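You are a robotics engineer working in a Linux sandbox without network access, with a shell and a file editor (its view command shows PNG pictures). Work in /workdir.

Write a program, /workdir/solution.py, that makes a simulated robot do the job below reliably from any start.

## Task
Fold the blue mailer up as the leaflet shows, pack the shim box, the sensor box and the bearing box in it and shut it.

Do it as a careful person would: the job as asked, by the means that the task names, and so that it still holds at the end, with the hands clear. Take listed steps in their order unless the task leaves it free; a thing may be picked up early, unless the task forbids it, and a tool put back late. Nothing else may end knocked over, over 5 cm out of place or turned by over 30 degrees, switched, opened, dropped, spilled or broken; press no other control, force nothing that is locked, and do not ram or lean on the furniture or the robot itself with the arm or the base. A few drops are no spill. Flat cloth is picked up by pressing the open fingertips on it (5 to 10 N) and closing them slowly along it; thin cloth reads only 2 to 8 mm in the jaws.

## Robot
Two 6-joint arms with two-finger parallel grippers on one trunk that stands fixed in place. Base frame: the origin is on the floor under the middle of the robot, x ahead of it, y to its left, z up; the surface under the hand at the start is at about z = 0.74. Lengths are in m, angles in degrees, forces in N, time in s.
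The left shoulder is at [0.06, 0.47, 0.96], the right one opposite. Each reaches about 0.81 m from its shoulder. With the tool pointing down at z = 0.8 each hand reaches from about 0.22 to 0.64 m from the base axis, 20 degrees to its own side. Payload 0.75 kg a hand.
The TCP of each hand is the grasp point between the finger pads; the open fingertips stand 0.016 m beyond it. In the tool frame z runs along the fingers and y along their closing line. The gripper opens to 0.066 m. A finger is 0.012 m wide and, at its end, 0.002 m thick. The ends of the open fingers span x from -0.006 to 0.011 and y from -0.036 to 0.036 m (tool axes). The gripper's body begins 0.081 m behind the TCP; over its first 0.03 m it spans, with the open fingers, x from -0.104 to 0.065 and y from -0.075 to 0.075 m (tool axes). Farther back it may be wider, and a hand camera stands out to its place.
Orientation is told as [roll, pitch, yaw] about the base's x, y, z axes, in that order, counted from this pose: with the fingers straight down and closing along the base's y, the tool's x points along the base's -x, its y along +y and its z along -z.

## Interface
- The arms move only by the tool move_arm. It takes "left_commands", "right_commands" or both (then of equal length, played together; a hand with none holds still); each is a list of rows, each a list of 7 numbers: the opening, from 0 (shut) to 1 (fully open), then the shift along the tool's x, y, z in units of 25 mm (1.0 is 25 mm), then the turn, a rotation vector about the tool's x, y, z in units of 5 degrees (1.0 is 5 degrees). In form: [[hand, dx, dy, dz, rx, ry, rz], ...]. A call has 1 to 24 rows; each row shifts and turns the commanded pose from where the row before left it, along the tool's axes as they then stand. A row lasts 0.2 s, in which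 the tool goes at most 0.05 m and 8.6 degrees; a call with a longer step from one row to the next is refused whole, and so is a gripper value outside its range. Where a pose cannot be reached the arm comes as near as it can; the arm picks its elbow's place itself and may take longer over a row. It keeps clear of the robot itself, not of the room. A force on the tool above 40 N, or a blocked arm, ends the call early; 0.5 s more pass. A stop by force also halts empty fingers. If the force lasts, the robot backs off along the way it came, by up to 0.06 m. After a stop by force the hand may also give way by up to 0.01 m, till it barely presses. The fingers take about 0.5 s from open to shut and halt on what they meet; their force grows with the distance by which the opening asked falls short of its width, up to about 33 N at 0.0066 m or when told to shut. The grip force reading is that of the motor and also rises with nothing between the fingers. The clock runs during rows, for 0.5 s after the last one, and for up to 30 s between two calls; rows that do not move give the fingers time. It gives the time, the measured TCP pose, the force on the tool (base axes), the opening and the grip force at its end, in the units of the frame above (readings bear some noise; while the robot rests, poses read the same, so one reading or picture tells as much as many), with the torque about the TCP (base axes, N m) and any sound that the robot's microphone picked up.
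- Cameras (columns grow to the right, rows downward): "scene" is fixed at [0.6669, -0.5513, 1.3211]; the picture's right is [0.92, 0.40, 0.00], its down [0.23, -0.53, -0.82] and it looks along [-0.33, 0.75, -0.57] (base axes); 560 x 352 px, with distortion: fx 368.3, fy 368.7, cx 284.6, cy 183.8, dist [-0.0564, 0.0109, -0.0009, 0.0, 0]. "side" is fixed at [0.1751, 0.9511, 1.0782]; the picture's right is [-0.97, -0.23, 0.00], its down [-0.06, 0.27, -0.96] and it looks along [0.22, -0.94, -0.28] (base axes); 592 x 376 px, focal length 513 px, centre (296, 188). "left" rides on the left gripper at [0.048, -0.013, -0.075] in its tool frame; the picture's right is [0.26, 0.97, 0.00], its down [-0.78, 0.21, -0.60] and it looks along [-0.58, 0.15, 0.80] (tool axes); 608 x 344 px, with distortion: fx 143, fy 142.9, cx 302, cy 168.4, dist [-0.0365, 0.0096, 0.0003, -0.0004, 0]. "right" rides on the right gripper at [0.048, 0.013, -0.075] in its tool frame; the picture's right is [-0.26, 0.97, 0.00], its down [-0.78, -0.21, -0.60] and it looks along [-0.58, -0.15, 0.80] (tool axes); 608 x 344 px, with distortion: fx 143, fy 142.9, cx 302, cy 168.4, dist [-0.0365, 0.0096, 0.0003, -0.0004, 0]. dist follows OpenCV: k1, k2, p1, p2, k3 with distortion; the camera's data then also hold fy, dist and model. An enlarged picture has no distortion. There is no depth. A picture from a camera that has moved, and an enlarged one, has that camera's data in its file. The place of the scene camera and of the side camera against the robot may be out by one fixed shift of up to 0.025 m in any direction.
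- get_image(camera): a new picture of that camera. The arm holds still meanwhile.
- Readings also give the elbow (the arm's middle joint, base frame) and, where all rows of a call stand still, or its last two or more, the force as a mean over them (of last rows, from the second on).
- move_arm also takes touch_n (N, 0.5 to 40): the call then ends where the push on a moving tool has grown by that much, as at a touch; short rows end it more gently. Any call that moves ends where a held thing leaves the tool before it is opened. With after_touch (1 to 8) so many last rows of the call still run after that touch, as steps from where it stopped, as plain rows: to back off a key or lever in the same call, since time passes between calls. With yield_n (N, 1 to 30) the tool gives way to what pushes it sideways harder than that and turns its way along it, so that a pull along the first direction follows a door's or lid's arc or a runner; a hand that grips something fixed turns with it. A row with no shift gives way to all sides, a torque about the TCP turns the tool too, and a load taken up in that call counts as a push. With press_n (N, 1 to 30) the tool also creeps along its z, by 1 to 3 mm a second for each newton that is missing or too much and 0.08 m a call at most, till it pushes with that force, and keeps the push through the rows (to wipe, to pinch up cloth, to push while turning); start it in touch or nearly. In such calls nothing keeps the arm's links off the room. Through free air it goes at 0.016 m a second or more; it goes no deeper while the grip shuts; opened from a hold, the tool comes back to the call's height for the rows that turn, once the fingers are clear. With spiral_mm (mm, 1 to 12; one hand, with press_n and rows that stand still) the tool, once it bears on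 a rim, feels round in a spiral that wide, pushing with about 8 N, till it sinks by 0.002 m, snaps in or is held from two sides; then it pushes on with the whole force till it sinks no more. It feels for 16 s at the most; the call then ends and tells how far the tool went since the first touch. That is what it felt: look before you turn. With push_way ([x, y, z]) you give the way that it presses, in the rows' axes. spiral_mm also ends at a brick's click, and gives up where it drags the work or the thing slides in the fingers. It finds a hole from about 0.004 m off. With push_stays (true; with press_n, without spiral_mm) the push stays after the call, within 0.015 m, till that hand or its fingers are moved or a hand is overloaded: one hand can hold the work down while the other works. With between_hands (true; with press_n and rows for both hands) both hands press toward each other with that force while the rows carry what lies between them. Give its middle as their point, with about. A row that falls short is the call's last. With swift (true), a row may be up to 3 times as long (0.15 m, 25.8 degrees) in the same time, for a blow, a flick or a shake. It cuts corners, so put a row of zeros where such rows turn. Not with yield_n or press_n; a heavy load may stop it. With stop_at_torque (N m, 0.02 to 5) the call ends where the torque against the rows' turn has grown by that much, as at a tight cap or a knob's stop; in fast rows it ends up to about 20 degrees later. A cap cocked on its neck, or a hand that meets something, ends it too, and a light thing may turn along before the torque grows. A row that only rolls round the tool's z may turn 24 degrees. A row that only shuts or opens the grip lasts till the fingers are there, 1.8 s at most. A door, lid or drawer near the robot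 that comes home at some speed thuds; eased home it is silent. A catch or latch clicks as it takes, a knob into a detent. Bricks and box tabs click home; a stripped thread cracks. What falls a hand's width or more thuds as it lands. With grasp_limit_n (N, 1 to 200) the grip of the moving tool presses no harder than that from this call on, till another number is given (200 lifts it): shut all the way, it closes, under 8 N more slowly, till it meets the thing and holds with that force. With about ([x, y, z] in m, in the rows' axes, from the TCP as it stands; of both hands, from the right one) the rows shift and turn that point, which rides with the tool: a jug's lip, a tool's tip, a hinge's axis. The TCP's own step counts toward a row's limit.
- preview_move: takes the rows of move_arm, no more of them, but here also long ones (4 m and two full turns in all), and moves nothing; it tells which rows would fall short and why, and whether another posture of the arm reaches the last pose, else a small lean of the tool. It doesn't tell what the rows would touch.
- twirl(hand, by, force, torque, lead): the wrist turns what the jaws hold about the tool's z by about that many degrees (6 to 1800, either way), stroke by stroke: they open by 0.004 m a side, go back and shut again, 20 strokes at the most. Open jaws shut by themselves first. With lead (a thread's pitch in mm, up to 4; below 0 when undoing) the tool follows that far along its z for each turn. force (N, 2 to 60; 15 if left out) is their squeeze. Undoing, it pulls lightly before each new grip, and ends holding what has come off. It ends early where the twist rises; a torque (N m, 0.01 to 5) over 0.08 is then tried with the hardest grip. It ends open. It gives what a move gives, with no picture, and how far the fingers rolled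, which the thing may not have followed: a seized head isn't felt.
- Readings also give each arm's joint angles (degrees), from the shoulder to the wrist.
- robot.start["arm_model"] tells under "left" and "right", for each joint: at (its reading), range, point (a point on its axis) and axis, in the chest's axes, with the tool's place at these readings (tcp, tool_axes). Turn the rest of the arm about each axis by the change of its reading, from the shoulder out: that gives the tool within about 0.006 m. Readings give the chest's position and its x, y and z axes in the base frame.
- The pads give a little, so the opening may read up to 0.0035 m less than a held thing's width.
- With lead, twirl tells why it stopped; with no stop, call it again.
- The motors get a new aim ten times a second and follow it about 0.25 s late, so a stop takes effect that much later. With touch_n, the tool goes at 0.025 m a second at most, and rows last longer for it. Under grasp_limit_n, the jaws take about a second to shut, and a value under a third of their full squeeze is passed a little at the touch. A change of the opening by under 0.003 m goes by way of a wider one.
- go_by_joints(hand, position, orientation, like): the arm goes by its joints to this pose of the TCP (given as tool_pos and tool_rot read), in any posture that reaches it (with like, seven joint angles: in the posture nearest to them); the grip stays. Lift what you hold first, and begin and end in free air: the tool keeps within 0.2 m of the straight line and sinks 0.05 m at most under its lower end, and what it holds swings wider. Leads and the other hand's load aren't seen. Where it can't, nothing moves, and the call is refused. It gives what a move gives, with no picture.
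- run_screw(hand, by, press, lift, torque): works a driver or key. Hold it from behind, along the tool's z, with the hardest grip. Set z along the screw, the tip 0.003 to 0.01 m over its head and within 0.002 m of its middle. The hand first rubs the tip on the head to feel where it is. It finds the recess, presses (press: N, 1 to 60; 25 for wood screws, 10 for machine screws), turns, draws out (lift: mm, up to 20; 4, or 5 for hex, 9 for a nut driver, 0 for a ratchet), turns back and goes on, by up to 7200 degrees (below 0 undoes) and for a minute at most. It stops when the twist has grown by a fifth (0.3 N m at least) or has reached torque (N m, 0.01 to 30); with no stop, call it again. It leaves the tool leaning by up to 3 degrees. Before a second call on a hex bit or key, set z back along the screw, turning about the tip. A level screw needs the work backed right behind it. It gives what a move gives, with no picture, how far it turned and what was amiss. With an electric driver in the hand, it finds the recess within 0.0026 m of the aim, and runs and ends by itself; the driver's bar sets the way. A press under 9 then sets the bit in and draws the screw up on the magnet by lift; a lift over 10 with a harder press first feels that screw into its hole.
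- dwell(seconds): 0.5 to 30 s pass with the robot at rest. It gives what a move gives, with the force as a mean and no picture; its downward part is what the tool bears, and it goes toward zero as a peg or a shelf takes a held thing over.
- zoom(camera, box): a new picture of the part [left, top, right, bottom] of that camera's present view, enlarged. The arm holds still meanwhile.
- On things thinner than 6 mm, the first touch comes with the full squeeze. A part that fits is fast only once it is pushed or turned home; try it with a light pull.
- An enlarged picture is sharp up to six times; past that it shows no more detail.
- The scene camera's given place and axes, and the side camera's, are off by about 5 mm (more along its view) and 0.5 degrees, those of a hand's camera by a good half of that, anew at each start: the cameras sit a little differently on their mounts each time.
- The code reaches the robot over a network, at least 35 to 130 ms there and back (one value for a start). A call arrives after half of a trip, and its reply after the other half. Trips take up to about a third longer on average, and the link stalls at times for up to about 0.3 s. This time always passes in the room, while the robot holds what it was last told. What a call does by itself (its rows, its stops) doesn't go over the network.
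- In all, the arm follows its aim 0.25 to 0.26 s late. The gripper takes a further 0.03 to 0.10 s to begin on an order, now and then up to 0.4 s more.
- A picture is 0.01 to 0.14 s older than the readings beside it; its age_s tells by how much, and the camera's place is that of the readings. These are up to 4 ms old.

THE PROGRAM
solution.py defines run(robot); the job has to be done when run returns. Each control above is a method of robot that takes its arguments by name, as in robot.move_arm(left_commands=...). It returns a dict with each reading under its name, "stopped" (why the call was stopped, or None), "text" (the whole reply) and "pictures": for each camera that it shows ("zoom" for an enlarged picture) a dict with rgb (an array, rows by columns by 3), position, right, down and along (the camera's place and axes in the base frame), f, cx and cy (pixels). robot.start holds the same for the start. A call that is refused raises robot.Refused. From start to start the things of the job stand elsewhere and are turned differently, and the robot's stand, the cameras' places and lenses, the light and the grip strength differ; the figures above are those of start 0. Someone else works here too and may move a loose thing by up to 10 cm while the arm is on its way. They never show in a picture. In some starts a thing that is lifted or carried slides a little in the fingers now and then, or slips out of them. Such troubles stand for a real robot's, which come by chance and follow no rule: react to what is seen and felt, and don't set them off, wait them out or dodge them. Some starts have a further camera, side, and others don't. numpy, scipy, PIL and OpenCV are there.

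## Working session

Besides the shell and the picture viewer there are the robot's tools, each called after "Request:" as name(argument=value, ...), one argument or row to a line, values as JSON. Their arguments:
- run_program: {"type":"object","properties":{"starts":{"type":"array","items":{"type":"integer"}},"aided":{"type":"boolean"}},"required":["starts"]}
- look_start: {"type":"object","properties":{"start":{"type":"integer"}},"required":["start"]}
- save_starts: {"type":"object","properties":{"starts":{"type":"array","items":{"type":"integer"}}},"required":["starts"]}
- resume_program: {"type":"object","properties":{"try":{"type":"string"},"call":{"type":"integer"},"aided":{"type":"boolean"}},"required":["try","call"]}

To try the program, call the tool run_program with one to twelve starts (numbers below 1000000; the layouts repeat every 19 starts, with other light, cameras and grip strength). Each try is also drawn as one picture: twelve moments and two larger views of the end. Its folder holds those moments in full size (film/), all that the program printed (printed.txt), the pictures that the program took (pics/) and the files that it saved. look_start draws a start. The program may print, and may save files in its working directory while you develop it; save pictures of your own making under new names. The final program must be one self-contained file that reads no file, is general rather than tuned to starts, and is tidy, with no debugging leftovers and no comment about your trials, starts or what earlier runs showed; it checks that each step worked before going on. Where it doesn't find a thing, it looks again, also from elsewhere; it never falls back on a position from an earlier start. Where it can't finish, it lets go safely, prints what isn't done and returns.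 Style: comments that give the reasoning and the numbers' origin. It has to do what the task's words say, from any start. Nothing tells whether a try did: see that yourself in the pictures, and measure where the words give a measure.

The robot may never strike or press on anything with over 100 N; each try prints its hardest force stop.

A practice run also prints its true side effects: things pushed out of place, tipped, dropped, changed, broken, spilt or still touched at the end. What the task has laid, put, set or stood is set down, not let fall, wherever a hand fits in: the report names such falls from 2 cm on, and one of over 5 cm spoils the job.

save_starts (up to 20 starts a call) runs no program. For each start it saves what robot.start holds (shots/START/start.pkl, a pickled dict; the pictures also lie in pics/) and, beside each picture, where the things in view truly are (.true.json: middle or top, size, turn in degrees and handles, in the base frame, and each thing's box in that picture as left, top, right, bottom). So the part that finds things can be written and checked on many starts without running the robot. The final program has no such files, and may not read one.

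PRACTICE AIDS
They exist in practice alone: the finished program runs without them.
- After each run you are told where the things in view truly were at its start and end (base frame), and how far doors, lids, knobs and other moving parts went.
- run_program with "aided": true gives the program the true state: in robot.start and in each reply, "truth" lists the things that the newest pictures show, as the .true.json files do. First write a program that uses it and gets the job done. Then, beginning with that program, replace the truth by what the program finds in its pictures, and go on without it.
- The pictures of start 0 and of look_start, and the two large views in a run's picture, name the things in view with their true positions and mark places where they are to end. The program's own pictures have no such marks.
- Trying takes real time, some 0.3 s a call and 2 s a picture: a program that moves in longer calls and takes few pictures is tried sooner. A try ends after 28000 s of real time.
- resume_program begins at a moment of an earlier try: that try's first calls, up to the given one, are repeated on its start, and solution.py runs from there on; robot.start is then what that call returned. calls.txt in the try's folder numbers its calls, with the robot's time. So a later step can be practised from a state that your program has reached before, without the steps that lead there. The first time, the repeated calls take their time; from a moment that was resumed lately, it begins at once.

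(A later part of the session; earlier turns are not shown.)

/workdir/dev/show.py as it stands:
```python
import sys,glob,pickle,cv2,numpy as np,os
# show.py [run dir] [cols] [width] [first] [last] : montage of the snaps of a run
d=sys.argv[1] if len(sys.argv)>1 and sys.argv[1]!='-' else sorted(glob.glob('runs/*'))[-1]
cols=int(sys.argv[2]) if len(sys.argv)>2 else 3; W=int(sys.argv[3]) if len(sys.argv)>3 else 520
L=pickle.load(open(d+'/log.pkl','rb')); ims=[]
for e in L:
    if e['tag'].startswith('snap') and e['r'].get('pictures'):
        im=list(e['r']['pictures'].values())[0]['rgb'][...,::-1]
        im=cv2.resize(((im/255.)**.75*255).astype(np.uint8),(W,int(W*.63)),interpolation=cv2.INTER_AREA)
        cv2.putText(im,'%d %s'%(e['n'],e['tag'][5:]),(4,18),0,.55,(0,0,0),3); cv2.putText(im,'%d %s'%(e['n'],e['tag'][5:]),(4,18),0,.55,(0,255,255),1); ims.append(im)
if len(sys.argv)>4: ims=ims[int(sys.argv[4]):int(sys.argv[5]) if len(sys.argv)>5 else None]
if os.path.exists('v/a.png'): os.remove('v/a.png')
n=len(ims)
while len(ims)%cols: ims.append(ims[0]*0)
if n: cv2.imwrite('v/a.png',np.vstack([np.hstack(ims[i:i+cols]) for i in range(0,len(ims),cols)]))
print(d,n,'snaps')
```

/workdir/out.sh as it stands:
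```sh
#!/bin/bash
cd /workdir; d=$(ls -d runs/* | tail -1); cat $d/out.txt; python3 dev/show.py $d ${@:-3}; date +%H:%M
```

Request:
resume_program(
  try="048_start1",
  call=338,
  aided=true,
)

```text
start 1: the program ran to its end; ended at 655 s after 37 calls; force stops 0; side effects: spares box is still touched; picture: runs/056_start1/film.png
truly, at the start (base frame, m): blue mailer middle [0.298, -0.024, 0.741], turned -61.0 degrees; shim box middle [0.337, 0.45, 0.748], turned 135.0 degrees; blue mailer inside top [0.301, -0.022, 0.743], turned -61.0 degrees; sensor box middle [0.496, 0.313, 0.748], turned 99.0 degrees; bearing box middle [0.226, -0.379, 0.748], turned 143.0 degrees; blue mailer left lid wing middle [0.407, 0.16, 0.741], turned to 0.0 degrees (shut 90.0, open 0.0); blue mailer left back ear middle [0.323, 0.121, 0.741], turned to 0.0 degrees (shut 90.0, open 0.0); blue mailer right outer wall middle [0.36, -0.138, 0.741], turned to -0.0 degrees (shut 90.0, open 0.0); blue mailer right wall top middle [0.379, -0.173, 0.741], turned to 0.0 degrees (shut 90.0, open 0.0); blue mailer right front ear middle [0.272, -0.169, 0.741], turned to -0.0 degrees (shut 90.0, open 0.0); blue mailer right back ear middle [0.433, -0.081, 0.741], turned to 0.0 degrees (shut 90.0, open 0.0); blue mailer left inner wall middle [0.198, 0.16, 0.741], turned to 0.0 degrees (shut 90.0, open 0.0); blue mailer right inner wall middle [0.398, -0.207, 0.741], turned to 0.0 degrees (shut 90.0, open 0.0); blue mailer front wall middle [0.216, -0.068, 0.741], turned to -0.0 degrees (shut 90.0, open 0.0); blue mailer left wall top middle [0.216, 0.125, 0.741], turned to 0.0 degrees (shut 90.0, open 0.0); blue mailer back wall middle [0.379, 0.021, 0.741],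 turned to -0.0 degrees (shut 90.0, open 0.0)
truly, at the end (base frame, m): blue mailer middle [0.404, 0.002, 0.741], turned -93.0 degrees; shim box middle [0.337, 0.45, 0.748], turned 135.0 degrees; blue mailer inside top [0.408, 0.002, 0.743], turned -93.0 degrees; sensor box middle [0.496, 0.313, 0.748], turned 99.0 degrees; bearing box middle [0.226, -0.379, 0.748], turned 143.0 degrees; blue mailer right front ear middle [0.366, -0.081, 0.778], turned to 102.5 degrees (shut 90.0, open 0.0); blue mailer right outer wall middle [0.397, -0.128, 0.741], turned to 0.0 degrees (shut 90.0, open 0.0); blue mailer left inner wall middle [0.414, 0.211, 0.743], turned to 0.8 degrees (shut 90.0, open 0.0); blue mailer right back ear middle [0.438, -0.084, 0.78], turned to 102.6 degrees (shut 90.0, open 0.0); blue mailer left wall top middle [0.412, 0.171, 0.742], turned to 1.1 degrees (shut 90.0, open 0.0); blue mailer right wall top middle [0.396, -0.168, 0.742], turned to 0.5 degrees (shut 90.0, open 0.0); blue mailer front wall middle [0.345, 0.004, 0.778], turned to 86.7 degrees (shut 90.0, open 0.0); blue mailer left outer wall middle [0.41, 0.132, 0.742], turned to 0.1 degrees (shut 90.0, open 0.0); blue mailer back wall middle [0.467, -0.001, 0.778], turned to 79.7 degrees (shut 90.0, open 0.0); blue mailer right inner wall middle [0.394, -0.207, 0.742], turned to -0.1 degrees (shut 90.0, open 0.0); blue mailer right lid wing middle [0.486, -0.112, 0.865], turned to 1.1 degrees (shut 90.0, open 0.0)
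truly, parts that move: blue mailer left lid wing turns from 90 (shut) to 0 (open) degrees: 0 at the start, 0 to 0.8 on the way, 0.8 at the end; blue mailer left back ear turns from 90 (shut) to 0 (open) degrees: 0 at the start, 0 to 102.7 on the way, 102.7 at the end; blue mailer right outer wall turns from 90 (shut) to 0 (open) degrees: -0 at the start, -0 to 0.1 on the way, 0 at the end; blue mailer right wall top turns from 90 (shut) to 0 (open) degrees: 0 at the start, 0 to 0.5 on the way, 0.5 at the end; blue mailer right front ear turns from 90 (shut) to 0 (open) degrees: -0 at the start, -0 to 102.6 on the way, 102.5 at the end; blue mailer right back ear turns from 90 (shut) to 0 (open) degrees: 0 at the start, 0 to 102.6 on the way, 102.6 at the end; blue mailer left inner wall turns from 90 (shut) to 0 (open) degrees: 0 at the start, -0.1 to 0.8 on the way, 0.8 at the end; blue mailer right inner wall turns from 90 (shut) to 0 (open) degrees: 0 at the start, -0.1 to 0 on the way, -0.1 at the end
```

```bash
cd /workdir; ./out.sh 3
```

```text
CHECKPOINT straddle call 343 t=628
landed 348 [  1.5 248.6   0.7] F [ 1.5 -0.2 11. ] M(403,3,0 y-3 t0) Lout=0 Ltop=0 Lin=0
pinched 350 [  2.5 242.9   2.5] F [0.2 6.3 1.4] M(404,2,0 y-3 t0) Lout=0 Ltop=0 Lin=0
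unloaded 352 [  2.3 242.9   2.5] F [ 1.9  5.8 -0.4] M(404,2,0 y-3 t0) Lout=0 Ltop=0 Lin=0
z1.0 354 [  1.6 242.7   2.7] F [ 4.6  2.9 -7.2] M(404,2,0 y-3 t0) Lout=0 Ltop=0 Lin=0
z2.5 356 [  1.6 242.8   3.2] F [ 2.6  4.3 -6.2] M(404,2,0 y-3 t0) Lout=0 Ltop=0 Lin=0
z5.0 358 [  1.5 242.7   5.7] F [ 2.7  6.3 -6.5] M(403,2,0 y-3 t0) Lout=1 Ltop=0 Lin=0
landed 364 [  1.  247.2   0.8] F [-1.6  1.   9.8] M(403,2,0 y-3 t0) Lout=1 Ltop=1 Lin=0
pinched 366 [  1.7 241.9   1.4] F [-2.4  8.9  3. ] M(404,2,0 y-3 t0) Lout=0 Ltop=0 Lin=0
unloaded 368 [  1.8 242.    1.4] F [-3.3  9.6 -2. ] M(404,2,0 y-3 t0) Lout=1 Ltop=0 Lin=0
z1.0 370 [  1.6 242.1   1.8] F [ 1.8  6.1 -6.2] M(404,2,0 y-3 t0) Lout=1 Ltop=0 Lin=0
z2.5 372 [  1.4 241.9   3.4] F [ 2.9  5.5 -6.1] M(404,2,0 y-3 t0) Lout=1 Ltop=0 Lin=0
z5.0 374 [  1.9 241.8   7. ] F [ 3.2  6.1 -6.6] M(404,2,0 y-3 t0) Lout=2 Ltop=1 Lin=1
runs/056_start1 12 snaps
12:28
```

View /workdir/v/a.png

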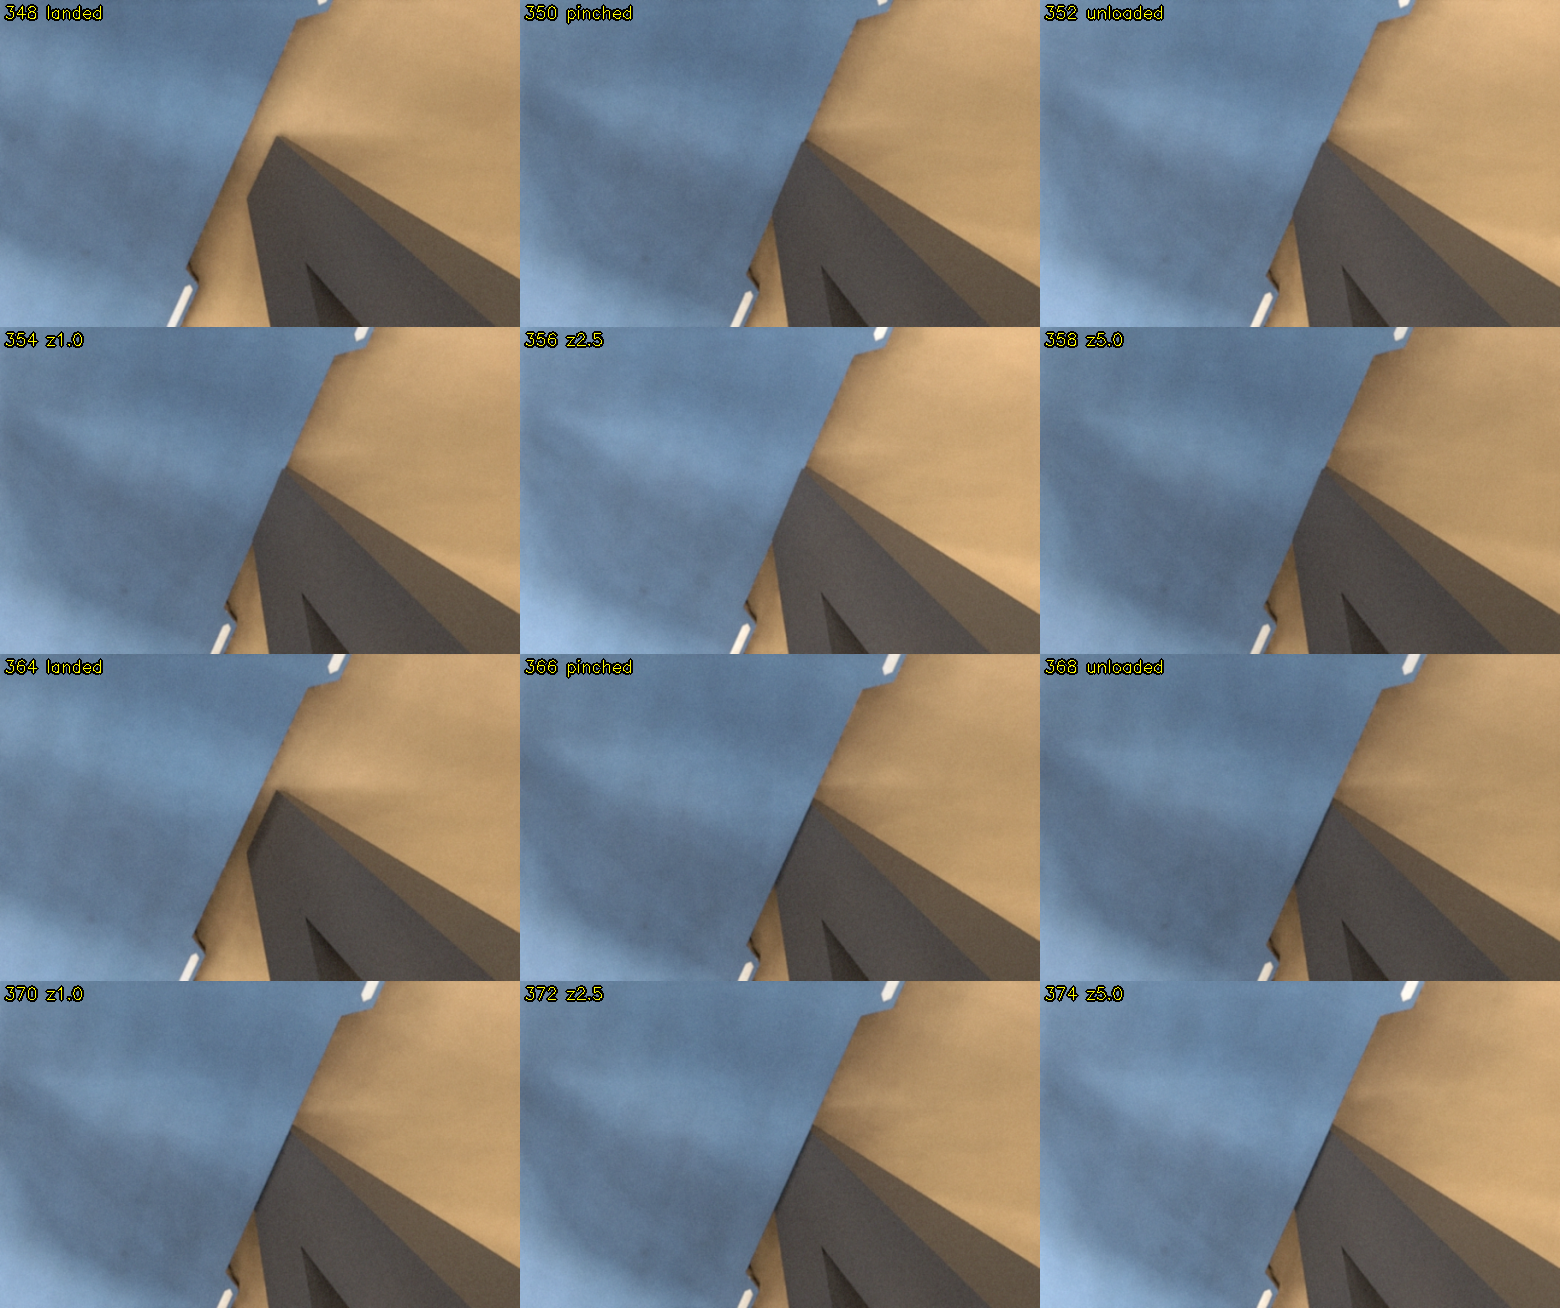

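```bash
cd /workdir; ls; wc -l src/*.py; cat build.sh; cat out.sh
```

```text
__pycache__
build.sh
dev
out.sh
pics
runs
shots
solution.py
src
start0
v
  155 src/a_geom.py
  112 src/b_camera.py
  139 src/c_blank.py
  250 src/d_rig.py
   65 src/e_fold.py
  123 src/f_walls.py
   59 src/g_ears.py
  139 src/h_sides.py
 1042 total
#!/bin/bash
# usage: build.sh dev/experiment.py [checkpoint path]
cd /workdir; cat src/*.py dev/harness.py $1 > solution.py
if [ -n "$2" ]; then echo "CK='/workdir/$2'" >> solution.py; python3 -c "import pickle;print('resume at call',pickle.load(open('$2','rb'))['n'])"; else echo "CK=None" >> solution.py; fi
cat src/*.py > dev/lib.py; python3 -m py_compile solution.py
python3 dev/dry.py
#!/bin/bash
cd /workdir; d=$(ls -d runs/* | tail -1); cat $d/out.txt; python3 dev/show.py $d ${@:-3}; date +%H:%M
```

```bash
cd /workdir; cat src/a_geom.py src/c_blank.py
```

```text
import re

import cv2
import numpy as np
from scipy.ndimage import map_coordinates
from scipy.optimize import least_squares

# All lengths are in mm and all angles in degrees; the robot's metres are converted on the way in.
SIDE = {"left": 1, "right": -1}
OTHER = {"left": "right", "right": "left"}
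TABLE = 740.0
X, Y, Z = np.eye(3)


class GiveUp(Exception):
    """A step did not work and cannot be put right."""


# ---------------------------------------------------------------- geometry

def vec(*values):
    return np.array(values, float)


def unit(v):
    return np.asarray(v, float) / np.linalg.norm(v)


def sind(a):
    return np.sin(np.radians(a))


def cosd(a):
    return np.cos(np.radians(a))


def wrap(a):
    return (a + 180) % 360 - 180


def rot(w):
    """Rotation matrix of a rotation vector."""
    return cv2.Rodrigues(np.radians(np.asarray(w, float)))[0]


def rotvec(R):
    return np.degrees(cv2.Rodrigues(np.ascontiguousarray(R[:3, :3]))[0].ravel())


def pose(R=np.eye(3), p=(0, 0, 0)):
    T = np.eye(4)
    T[:3, :3], T[:3, 3] = R, p
    return T


def inv(T):
    return pose(T[:3, :3].T, -T[:3, :3].T @ T[:3, 3])


def at(T, points):
    return np.asarray(points, float) @ T[:3, :3].T + T[:3, 3]


def nudge(x):
    """Small pose from a shift and a rotation vector."""
    return pose(rot(x[3:6]), x[:3])


def apart(A, B):
    """Shift and rotation vector that lead from pose A to pose B, in A's axes."""
    D = inv(A) @ B
    return np.r_[D[:3, 3], rotvec(D)]


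def turn_about(point, w):
    R = rot(w)
    return pose(R, point - R @ point)


def blend(A, B, t):
    return pose(A[:3, :3] @ rot(t * apart(A, B)[3:]), A[:3, 3] + t * (B[:3, 3] - A[:3, 3]))


def on_table(x, y, yaw):
    return pose(rot(yaw * Z), (x, y, TABLE))


def heading(T):
    return np.degrees(np.arctan2(T[1, 0], T[0, 0]))


# ---------------------------------------------------------------- arm kinematics

DOWN = np.diag([-1.0, 1, -1])           # the tool's axes at roll = pitch = yaw = 0
# From robot.start["arm_model"] with all joints turned back to zero: the arm then stands
# straight up, with a 59.5 mm crank at the elbow.
CRANK, UPPER, FORE, HAND = 59.5, 300.0, 300.0, 199.7
LIMITS = np.array([[-175, 175], [-104, 70], [2, 178], [-175, 175], [-105, 126], [-175, 175]])


def shoulder(h):
    return vec(60, 470 * SIDE[h], 960)


def links(h, q):
    """Elbow, wrist and tool pose at the six joint angles q."""
    s = -SIDE[h]
    R = rot(s * q[0] * Z) @ rot(q[1] * Y)
    elbow = shoulder(h) + R @ (CRANK, 0, UPPER)
    R = R @ rot(q[2] * Y)
    wrist = elbow + FORE * R[:, 2]
    R = R @ rot(s * q[3] * Z) @ rot(q[4] * Y) @ rot(s * q[5] * Z)
    return elbow, wrist, pose(R, wrist + HAND * R[:, 2])


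def forward(h, q):
    return links(h, q)[2]


def inverse(h, T):
    """Joint angles for a tool pose, elbow up and wrist bent down; at full stretch if it is too far."""
    s, R = -SIDE[h], T[:3, :3]
    w = T[:3, 3] - HAND * R[:, 2] - shoulder(h)
    upper, crank = np.hypot(CRANK, UPPER), np.arctan2(CRANK, UPPER)
    bend = np.arccos(np.clip((w @ w - upper ** 2 - FORE ** 2) / (2 * upper * FORE), -1, 1))
    rise = np.arctan2(FORE * np.sin(bend), upper + FORE * np.cos(bend))
    q1, q2, q3 = np.degrees([np.arctan2(w[1], w[0]),
                             np.arctan2(np.hypot(w[0], w[1]), w[2]) - rise - crank, bend + crank])
    M = (rot(q1 * Z) @ rot((q2 + q3) * Y)).T @ R
    q4, q5, q6 = np.degrees([np.arctan2(M[1, 2], M[0, 2]), np.arccos(np.clip(M[2, 2], -1, 1)),
                             np.arctan2(M[2, 1], -M[2, 0])])
    return vec(s * q1, q2, q3, s * q4, q5, s * q6)


def slack(h, T):
    """Degrees to the nearest joint limit, to a straight elbow or to a straight wrist."""
    q = inverse(h, T)
    return min((q - LIMITS[:, 0]).min(), (LIMITS[:, 1] - q).min(), q[2] - 15, q[4] - 8)


def tilted(toward, tilt, yaw):
    """Tool axes: pointing down with this yaw, then swung by tilt so that the fingers point
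    toward that compass direction."""
    return rot(tilt * vec(sind(toward), -cosd(toward), 0)) @ rot(yaw * Z) @ DOWN


def tip(finger=0, gap=0.0):
    """Middle of a fingertip's edge in the tool frame: finger is +1 or -1 along y, 0 for shut jaws."""
    return vec(3.3, finger * gap / 2, 16)


def placed(R, point, part=tip()):
    """The tool pose with axes R that brings this part of the tool to the point."""
    return pose(R, np.asarray(point, float) - R @ part)


# ---------------------------------------------------------------- the flat blank

# The mailer's frame: origin on the table under the middle of its floor, x toward the lid, y to the
# left. Its left half's outline was measured in a rectified, enlarged picture.
CARD = 3.0
HALF_OUTLINE = [
    (-129.5, 10.5), (-129.5, 90), (-127, 90), (-125.5, 117), (-111.5, 142.5), (-64.5, 142.5), (-60, 138),
    (-58, 138), (-58, 167), (-53.7, 167), (-51, 245), (51, 245), (53.7, 167), (58, 167), (58, 138), (60, 138),
    (64.5, 142.5), (111.5, 142.5), (125.5, 117), (127, 90), (129.5, 90), (129.5, 82.5), (131.5, 82.5),
    (132.7, 90), (137.6, 104), (148.8, 120), (163, 134), (178.5, 146.2), (210.5, 146.2), (232, 82.5),
    (239.3, 82.5), (239.3, 77.7), (283.5, 77.7), (292, 76), (299, 71.3), (303.8, 64), (305.5, 55.7)]
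OUTLINE = np.array(HALF_OUTLINE + [(x, -y) for x, y in HALF_OUTLINE[::-1]])


def both_halves(points):
    return points + [(x, -y) for x, y in points[::-1]]


def make_panels():
    """Each panel's parent, a point on its crease, the axis about which it folds up and its outline."""
    panels = {
        "floor": (None, None, None, both_halves([(-56.5, 93.2), (56.5, 93.2)])),
        "front wall": ("floor", (-56.5, 0), Y, both_halves([(-129.5, 90), (-56.5, 90)])),
        "back wall": ("floor", (56.5, 0), -Y, both_halves([(56.5, 90), (129.5, 90)])),
        "lid": ("back wall", (129.5, 0), -Y, both_halves([(129.5, 82.5), (239.3, 82.5)])),
        "tuck flap": ("lid", (239.3, 0), -Y, both_halves(
            [(239.3, 77.7), (283.5, 77.7), (292, 76), (299, 71.3), (303.8, 64), (305.5, 55.7)]))}
    ear = [(60, 90), (60, 138), (64.5, 142.5), (111.5, 142.5), (125.5, 117), (127, 90)]
    wing = [(131.5, 82.5), (132.7, 90), (137.6, 104), (148.8, 120), (163, 134), (178.5, 146.2), (210.5, 146.2),
            (232, 82.5)]
    for h, s in SIDE.items():
        for name, parent, crease, points in (
                ("front ear", "front wall", 90, [(-x, y) for x, y in ear[::-1]]),
                ("back ear", "back wall", 90, ear),
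                ("lid wing", "lid", 82.2, wing),
                ("outer wall", "floor", 93.2, [(-58, 93.2), (-58, 166.2), (58, 166.2), (58, 93.2)]),
                ("wall top", h + " outer wall", 166.2, [(-53.7, 166.2), (-53.7, 173.1), (53.7, 173.1), (53.7, 166.2)]),
                ("inner wall", h + " wall top", 173.1, [(-53.7, 173.1), (-51, 245), (51, 245), (53.7, 173.1)])):
            panels[h + " " + name] = (parent, (0, s * crease), s * X, [(x, s * y) for x, y in points][::s])
    return panels


PANELS = make_panels()


class Mailer:
    """Where the mailer lies and how far each crease stands folded."""

    def __init__(self, T):
        self.T = T
        self.angles = dict.fromkeys(list(PANELS)[1:], 0.0)

    def frame(self, name, bent={}):
        """Takes a point of the flat blank to where this panel has it, with these creases bent anew."""
        parent, crease, axis, _ = PANELS[name]
        if parent is None:
            return self.T
        return self.frame(parent, bent) @ turn_about(vec(*crease, CARD / 2), bent.get(name, self.angles[name]) * axis)

    def tool(self, h, toward, tilt, yaw, roll=0):
        """Tool axes against the mailer, given for the left hand and mirrored for the right."""
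        s = SIDE[h]
        return self.T[:3, :3] @ tilted(s * toward, tilt, s * yaw) @ rot(s * roll * Z)


def outline_samples():
    """Points every 4 mm on the outline's longer edges (not on the tabs), with outward normals."""
    rows = []
    for a, b in zip(OUTLINE, OUTLINE[1:]):
        length, t = np.linalg.norm(b - a), unit(b - a)
        for s in np.arange(3, length - 2.9, 4):
            x, y = a + s * t
            if not (abs(y) > 244 and 17 < abs(x) < 43):
                rows.append([(x, y, 0), (-t[1], t[0], 0)])
    return np.array(rows).transpose(1, 0, 2)


RIM, RIM_OUT = outline_samples()


def blueness(r, b):
    """About +0.3 on the card and -0.3 on the table top, in any of the lights."""
    return (b - r) / (b + r + 20)


def table_grid(step, x=(50, 800), y=(-620, 620), z=TABLE):
    xs, ys = np.meshgrid(np.arange(*x, step), np.arange(*y, step))
    return np.dstack([xs, ys, np.full(xs.shape, z)])


def spot_blank(view, near=None):
    """Rough pose of the flat blank and the share of it that agrees: the outline's best match in the
    picture seen from above. Blue counts for a pose inside the outline and against it outside, table
    colour the other way round, and whatever hides the table (the dark arms) not at all."""
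    step, half = 4, 85
    if near is None:
        grid, yaws = table_grid(step, (-250, 950), (-750, 750)), np.arange(-180, 180, 3.0)
    else:
        grid = table_grid(step, near[0, 3] + vec(-400, 400), near[1, 3] + vec(-400, 400))
        yaws = heading(near) + np.arange(-10, 11, 2.0)
    top = view.from_above(grid)
    blue = blueness(top[..., 0], top[..., 2])
    evidence = np.float32(blue > 0.15) - np.float32(blue < -0.15)
    best = (None, -np.inf)
    for yaw in yaws:
        inside = np.zeros((2 * half + 1,) * 2, np.uint8)
        cv2.fillPoly(inside, [np.int32(np.round(OUTLINE @ rot(yaw * Z)[:2, :2].T / step) + half)], 1)
        template = np.float32(2.0 * inside - cv2.dilate(inside, np.ones((11, 11), np.uint8)))
        _, score, _, (i, j) = cv2.minMaxLoc(cv2.matchTemplate(evidence, template, cv2.TM_CCORR))
        if score / np.abs(template).sum() > best[1]:
            best = (on_table(*grid[j + half, i + half, :2], yaw), score / np.abs(template).sum())
    return best


def fit_blank(view, T, reaches=(16, 12, 8, 5, 3, 3), spread=(20, 3.5)):
    """The camera's pose in the flat blank's frame, starting from T, with its information matrix."""
    x = np.zeros(6)
    for reach in reaches:
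        now = T @ nudge(x)
        # Where the cut edge faces the camera, its foot borders on the table; elsewhere its top does.
        points = RIM + np.outer(((now[:3, 3] - RIM) * RIM_OUT).sum(1) < 0, CARD * Z)
        px, n = view.across(points, np.cross(RIM_OUT, Z), RIM_OUT, now)
        steps = np.arange(-reach - 4, reach + 4.1, 0.5)
        r, _, b = view.sample(px[:, None] + steps[:, None] * n[:, None])
        blue, allowed = blueness(r, b), np.zeros(r.shape, bool)
        allowed[:, 8:-8] = (blue[:, :-16] > 0.1) & (blue[:, 15:-1] < -0.08) & (blue[:, 12:-4] < -0.05) \
            & (r[:, 12:-4] > 60)
        offset, ok = steepest(r, allowed, steps, reach, 15)
        ok &= view.within(px)
        if ok.sum() < 30:
            return None
        P, seen, n = points[ok], (px + offset[:, None] * n)[ok], n[ok]

        def errors(x):
            return ((view.project(P, T @ nudge(x)) - seen) * n).sum(1)
        x, info = refine(errors, x, np.repeat(np.float64(spread), 3), max(0.5, reach / 4))
    return (T @ nudge(x), info) if np.median(np.abs(errors(x))) < 0.4 else None
```

```bash
cd /workdir; cat src/d_rig.py
```

```text
# ---------------------------------------------------------------- the arms

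# Fitted to where the joints come to rest: each stops short of its command by FRICTION, against
# its last movement, and hangs off it by SAG per metre of the lever that the hand's weight has on it;
# the friction too grows with that lever. STIFFNESS (N m per radian) is the slope of the force
# reading against each joint's lag.
FRICTION = vec(0.14, 0.1, 0.3, 0.21, 0.23, 0.23)
FRICTION_GROWTH = vec(0, 1.5, 0.63, 0, 0, 0)
SAG = vec(0, 2.04, 1.1, 6.1, 1.0, 0)
WEIGHT_AT = vec(0, 0, -142)
STIFFNESS = vec(65, 280, 280, 20, 100, 10)
FULL_GAP = 66.0
ROW = 0.2
NO_PUSH = np.zeros(3)


class Arm:
    """One arm: what it was told, what it reads and where it truly is."""

    def __init__(self, h, reading):
        self.h = h
        self.error = np.zeros(12)       # joint offsets, shift of the arm's foot, shift of the tool
        self.mount = mount(h)
        self.bias = np.zeros(6)
        self.part = tip()               # the point of the tool that pushes
        self.update(reading)
        self.restart()
        # At the start the arm hangs about 6 mm under a command that points straight down.
        self.command = pose(DOWN, self.read[:3, 3] + (1, 0, 6))

    def update(self, reading):
        roll, pitch, yaw = reading[self.h + "_tool_rot"]
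        self.read = pose(rot(yaw * Z) @ rot(pitch * Y) @ rot(roll * X) @ DOWN,
                         1000 * np.array(reading[self.h + "_tool_pos"]))
        self.q = inverse(self.h, self.read)
        self.gap = 1000 * reading[self.h + "_finger_gap"]
        self.force = np.array(reading[self.h + "_wrist_force"])

    def restart(self):
        """After a stop, the robot's command is the one that keeps the arm where it is."""
        self.aim, self.aim_gap = self.T, min(self.gap, FULL_GAP)
        self.q_aim, self.drag, self.push = self.q, np.zeros(6), NO_PUSH
        self.command = forward(self.h, self.q + self.lead(self.q))

    def true(self, q, error=None):
        e = self.error if error is None else error
        return pose(p=e[6:9]) @ forward(self.h, q + e[:6]) @ pose(p=e[9:])

    def joints(self, T):
        """The readings at which the tool truly has the pose T."""
        e = self.error
        return inverse(self.h, pose(p=-e[6:9]) @ T @ pose(p=-e[9:])) - e[:6]

    @property
    def T(self):
        return self.true(self.q)

    def levers(self, q, point):
        """How far this point of the tool goes for each joint, in metres per radian."""
        here = at(forward(self.h, q), point)
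        return np.array([at(forward(self.h, q + 0.01 * e), point) - here for e in np.eye(6)]) / np.radians(10)

    def give(self, way):
        """How far the pushing part gives way to a force along this direction, in mm per newton."""
        return 1000 * ((self.levers(self.q, self.part) @ way) ** 2 / STIFFNESS).sum()

    def lead(self, q):
        """How far the joints' commands must lie from q to hold the arm there with its push."""
        lever = self.levers(q, WEIGHT_AT)[:, 2]
        return self.bias + SAG * lever + (FRICTION + FRICTION_GROWTH * np.abs(lever)) * self.drag \
            + np.degrees(self.levers(q, self.part) @ self.push / STIFFNESS)

    def learn(self, joints=True, share=0.45):
        """In free air, what is left between aim and reading is partly an error of the lead."""
        self.bias = np.clip(self.bias + joints * share * np.clip(self.q_aim - self.q, -0.8, 0.8), -1.5, 1.5)

    def from_here(self):
        """Plan on from where the tool is, not from where it was meant to be."""
        self.aim, self.q_aim = self.T, self.q

    def row(self, T, gap, push):
        """The row of move_arm that aims the tool at T, leading each joint by its friction."""
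        q = self.joints(T)
        if (q < LIMITS[:, 0]).any() or (q > LIMITS[:, 1]).any() or q[2] < 12:
            raise GiveUp("the %s hand cannot reach %s" % (self.h, np.round(T[:3, 3])))
        self.drag, self.push = np.clip(self.drag + (q - self.q_aim) / 0.1, -1, 1), push
        step = apart(self.command, forward(self.h, q + self.lead(q)))
        step /= max(1, np.linalg.norm(step[:3]) / 49, np.linalg.norm(step[3:]) / 8.5)
        self.command = self.command @ nudge(step)
        self.aim, self.q_aim, self.aim_gap = T, q, gap
        return [float(np.clip(gap / FULL_GAP, 0, 1))] + (step / vec(25, 25, 25, 5, 5, 5)).tolist()


class Rig:
    """Both arms and the cameras, in the true base frame."""

    def __init__(self, robot):
        self.robot = robot
        self.arms = {h: Arm(h, robot.start) for h in SIDE}
        self.scene_fix = np.eye(4)
        self.heard = ""

    def __getitem__(self, h):
        return self.arms[h]

    def take(self, reading):
        for arm in self.arms.values():
            arm.update(reading)
        self.heard += reading["text"]
        return reading

    def move(self, ways, speed=120.0, spin=35.0, free=True, least=0.2, squeeze=None):
        """Lead the hands through their waypoints together. ways maps a hand to a list of poses,
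        (pose, gap) or (pose, gap, push); lists are of equal length. Speeds are per second, and a leg
        lasts least seconds or more. free tells that the hands end on nothing firmer than a flap."""
        plan, before = [], {h: self[h].q for h in ways}
        starts = [(self[h].aim, self[h].aim_gap, self[h].push) for h in ways]
        for legs in zip(*ways.values()):
            ends = [(leg if isinstance(leg, tuple) else (leg,)) for leg in legs]
            ends = [end + start[len(end):] for start, end in zip(starts, ends)]
            steps = [apart(start[0], end[0]) for start, end in zip(starts, ends)]
            seconds = max(max(np.linalg.norm(s[:3]) / speed, np.linalg.norm(s[3:]) / spin, least) for s in steps)
            count = int(np.ceil(seconds / ROW - 1e-6))
            plan += [{h: (blend(A, B, t), gap_a + t * (gap_b - gap_a), push_a + t * (push_b - push_a))
                      for h, (A, gap_a, push_a), (B, gap_b, push_b) in zip(ways, starts, ends)}
                     for t in np.arange(1, count + 1) / count]
            starts = ends
        while plan:
            order = {h + "_commands": [self[h].row(*aims[h]) for aims in plan[:24]] for h in plan[0]}
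            if squeeze:
                order["grasp_limit_n"] = squeeze
            reading = self.take(self.robot.move_arm(**order))
            stop = re.search(r"row (\d+).*left the tool", reading["stopped"] or "")
            if stop:
                # Card that gives way between the jaws reads as a lost grip. The stop has ended every
                # push, so the rest of the way is told to both hands; the caller checks its own grip.
                stay = {h: (arm.aim, arm.aim_gap, arm.push) for h, arm in self.arms.items()}
                plan = [{**stay, **aims} for aims in plan[int(stop[1]) - 1:]]
                for arm in self.arms.values():
                    arm.restart()
            elif reading["stopped"] or "out of reach" in reading["text"]:
                for arm in self.arms.values():
                    arm.restart()
                raise GiveUp("a move was stopped: %s" % (reading["stopped"] or "out of reach"))
            else:
                plan = plan[24:]
        for h in ways:
            if free and not self[h].push.any():
                self[h].learn((self[h].q - before[h]) * self[h].drag > 0.3)
                self[h].q_aim = self[h].q

    def travel(self, goals, speed=220.0):
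        """Through free air to these (pose, gap), joint by joint: a straight path may pass a straight wrist."""
        ways = {}
        for h, (T, gap) in goals.items():
            arm = self[h]
            ways[h] = [(arm.true(q), gap) for q in np.linspace(arm.joints(arm.aim), arm.joints(T), 7)[1:-1]] + [(T, gap)]
        self.move(ways, speed, 40)

    def wait(self, seconds):
        self.take(self.robot.dwell(seconds=float(seconds)))

    def settle(self, *hands, within=0.8):
        """In free air: correct what friction has left between the tools and their aims."""
        biases = {h: self[h].bias for h in hands}
        for _ in range(3):
            off = [h for h in hands if np.linalg.norm(apart(self[h].T, self[h].aim)[:3]) > within]
            if off:
                self.move({h: [self[h].aim] for h in off}, free=False)
            for h in off:
                self[h].learn()
                self[h].q_aim = self[h].q
        for h in hands:
            self[h].bias = biases[h]

    def hold(self, poses, newtons=8.0):
        """Come down from just above these poses until the fingertips rest on the card, and keep it down.
        The push is given to the joints as torques: a command straight down would drag the card along."""
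        self.move({h: [pose(p=7 * Z) @ T] for h, T in poses.items()}, 60)
        self.move({h: [pose(p=-2.5 * Z) @ T] for h, T in poses.items()}, 20, free=False)
        for h in poses:
            self[h].from_here()
            self[h].drag, self[h].push = np.zeros(6), -newtons * Z
        self.move({h: [self[h].aim] * 2 for h in poses})

    def let_up(self, *hands, by=25.0):
        """End a hold and rise straight up."""
        for h in hands:
            self[h].from_here()
            self[h].push = np.zeros(3)
        self.move({h: [self[h].aim, pose(p=by * Z) @ self[h].aim] for h in hands}, 80)

    def look(self, camera, box=None):
        """A picture, with the camera's pose as well as it is known."""
        if box is None:
            view = View(self.robot.get_image(camera=camera)["pictures"][camera])
        else:
            view = View(self.robot.zoom(camera=camera, box=[int(b) for b in box])["pictures"]["zoom"])
        if camera in SIDE:
            view.T = self[camera].T @ self[camera].mount
        elif camera == "scene":
            view.T = self.scene_fix @ view.T
        return view


def parked(h):
    """Beside the work, high enough to pass over anything on the table."""
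    return placed(tilted(0, 0, -40 * SIDE[h]), (310, 340 * SIDE[h], 960))


def calibrate(rig, blank):
    """Each hand looks at the flat blank from several poses. One fit then gives the blank's pose and
    the errors of both arms, so that the fingertips are known against the card to about 1 mm."""
    sights = []
    for h, s in SIDE.items():
        arm, views, qs = rig[h], [], []
        # x and y of the fingertips from the blank's middle, their height, and the tool's lean and yaw
        for x, y, z, toward, tilt, yaw in (
                (40, 150, 110, -60, 5, -30), (50, 60, 120, -10, 30, 20), (130, 60, 110, -60, 25, -30),
                (60, -20, 90, -90, 40, -80), (30, 60, 100, -150, 25, -130), (50, 170, 90, -120, 10, -170)):
            point = blank[:3, 3] + (x, s * y, z)
            point[0], point[1] = max(point[0], 320), s * max(s * point[1], y - 40)
            rig.move({h: [placed(tilted(s * toward, tilt, s * yaw), point)]}, 200, 40)
            views.append(rig.look(h))
            qs.append(arm.q)
        rig.move({h: [parked(h)]}, 200, 40)
        arm.mount = find_mount(h, views, arm.gap)
        for view, q in zip(views, qs):
            view.T = arm.true(q) @ arm.mount
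            fit = fit_blank(view, inv(spot_blank(view, blank)[0]) @ view.T)
            if fit:
                # 0.5 mm and 0.1 degrees of play in the joints come on top of the picture's own error
                spread = np.linalg.inv(fit[1]) + np.diag(np.repeat([0.5, 0.1], 3) ** 2)
                sights.append((h, q, fit[0], np.linalg.cholesky(np.linalg.inv(spread)).T))
        if sum(sight[0] == h for sight in sights) < 4:
            raise GiveUp("the %s hand's camera cannot make out the blank" % h)
    spread = np.r_[np.tile([1, 1, 1, 2, 2, 5, 2, 2, 2, 0.7, 0.7, 0.7], 2), 30, 30, 5]

    def errors(x):
        place = blank @ pose(rot(x[26] * Z), (x[24], x[25], 0))
        return np.concatenate([x / spread] + [
            weight @ apart(seen, inv(place) @ rig[h].true(q, x[:12] if h == "left" else x[12:24]) @ rig[h].mount)
            for h, q, seen, weight in sights])
    x = least_squares(errors, least_squares(errors, np.zeros(27)).x, loss="soft_l1", f_scale=1.5).x
    rig["left"].error, rig["right"].error = x[:12], x[12:24]
    for arm in rig.arms.values():
        arm.aim = arm.true(arm.q_aim)
    return blank @ pose(rot(x[26] * Z), (x[24], x[25], 0))
```

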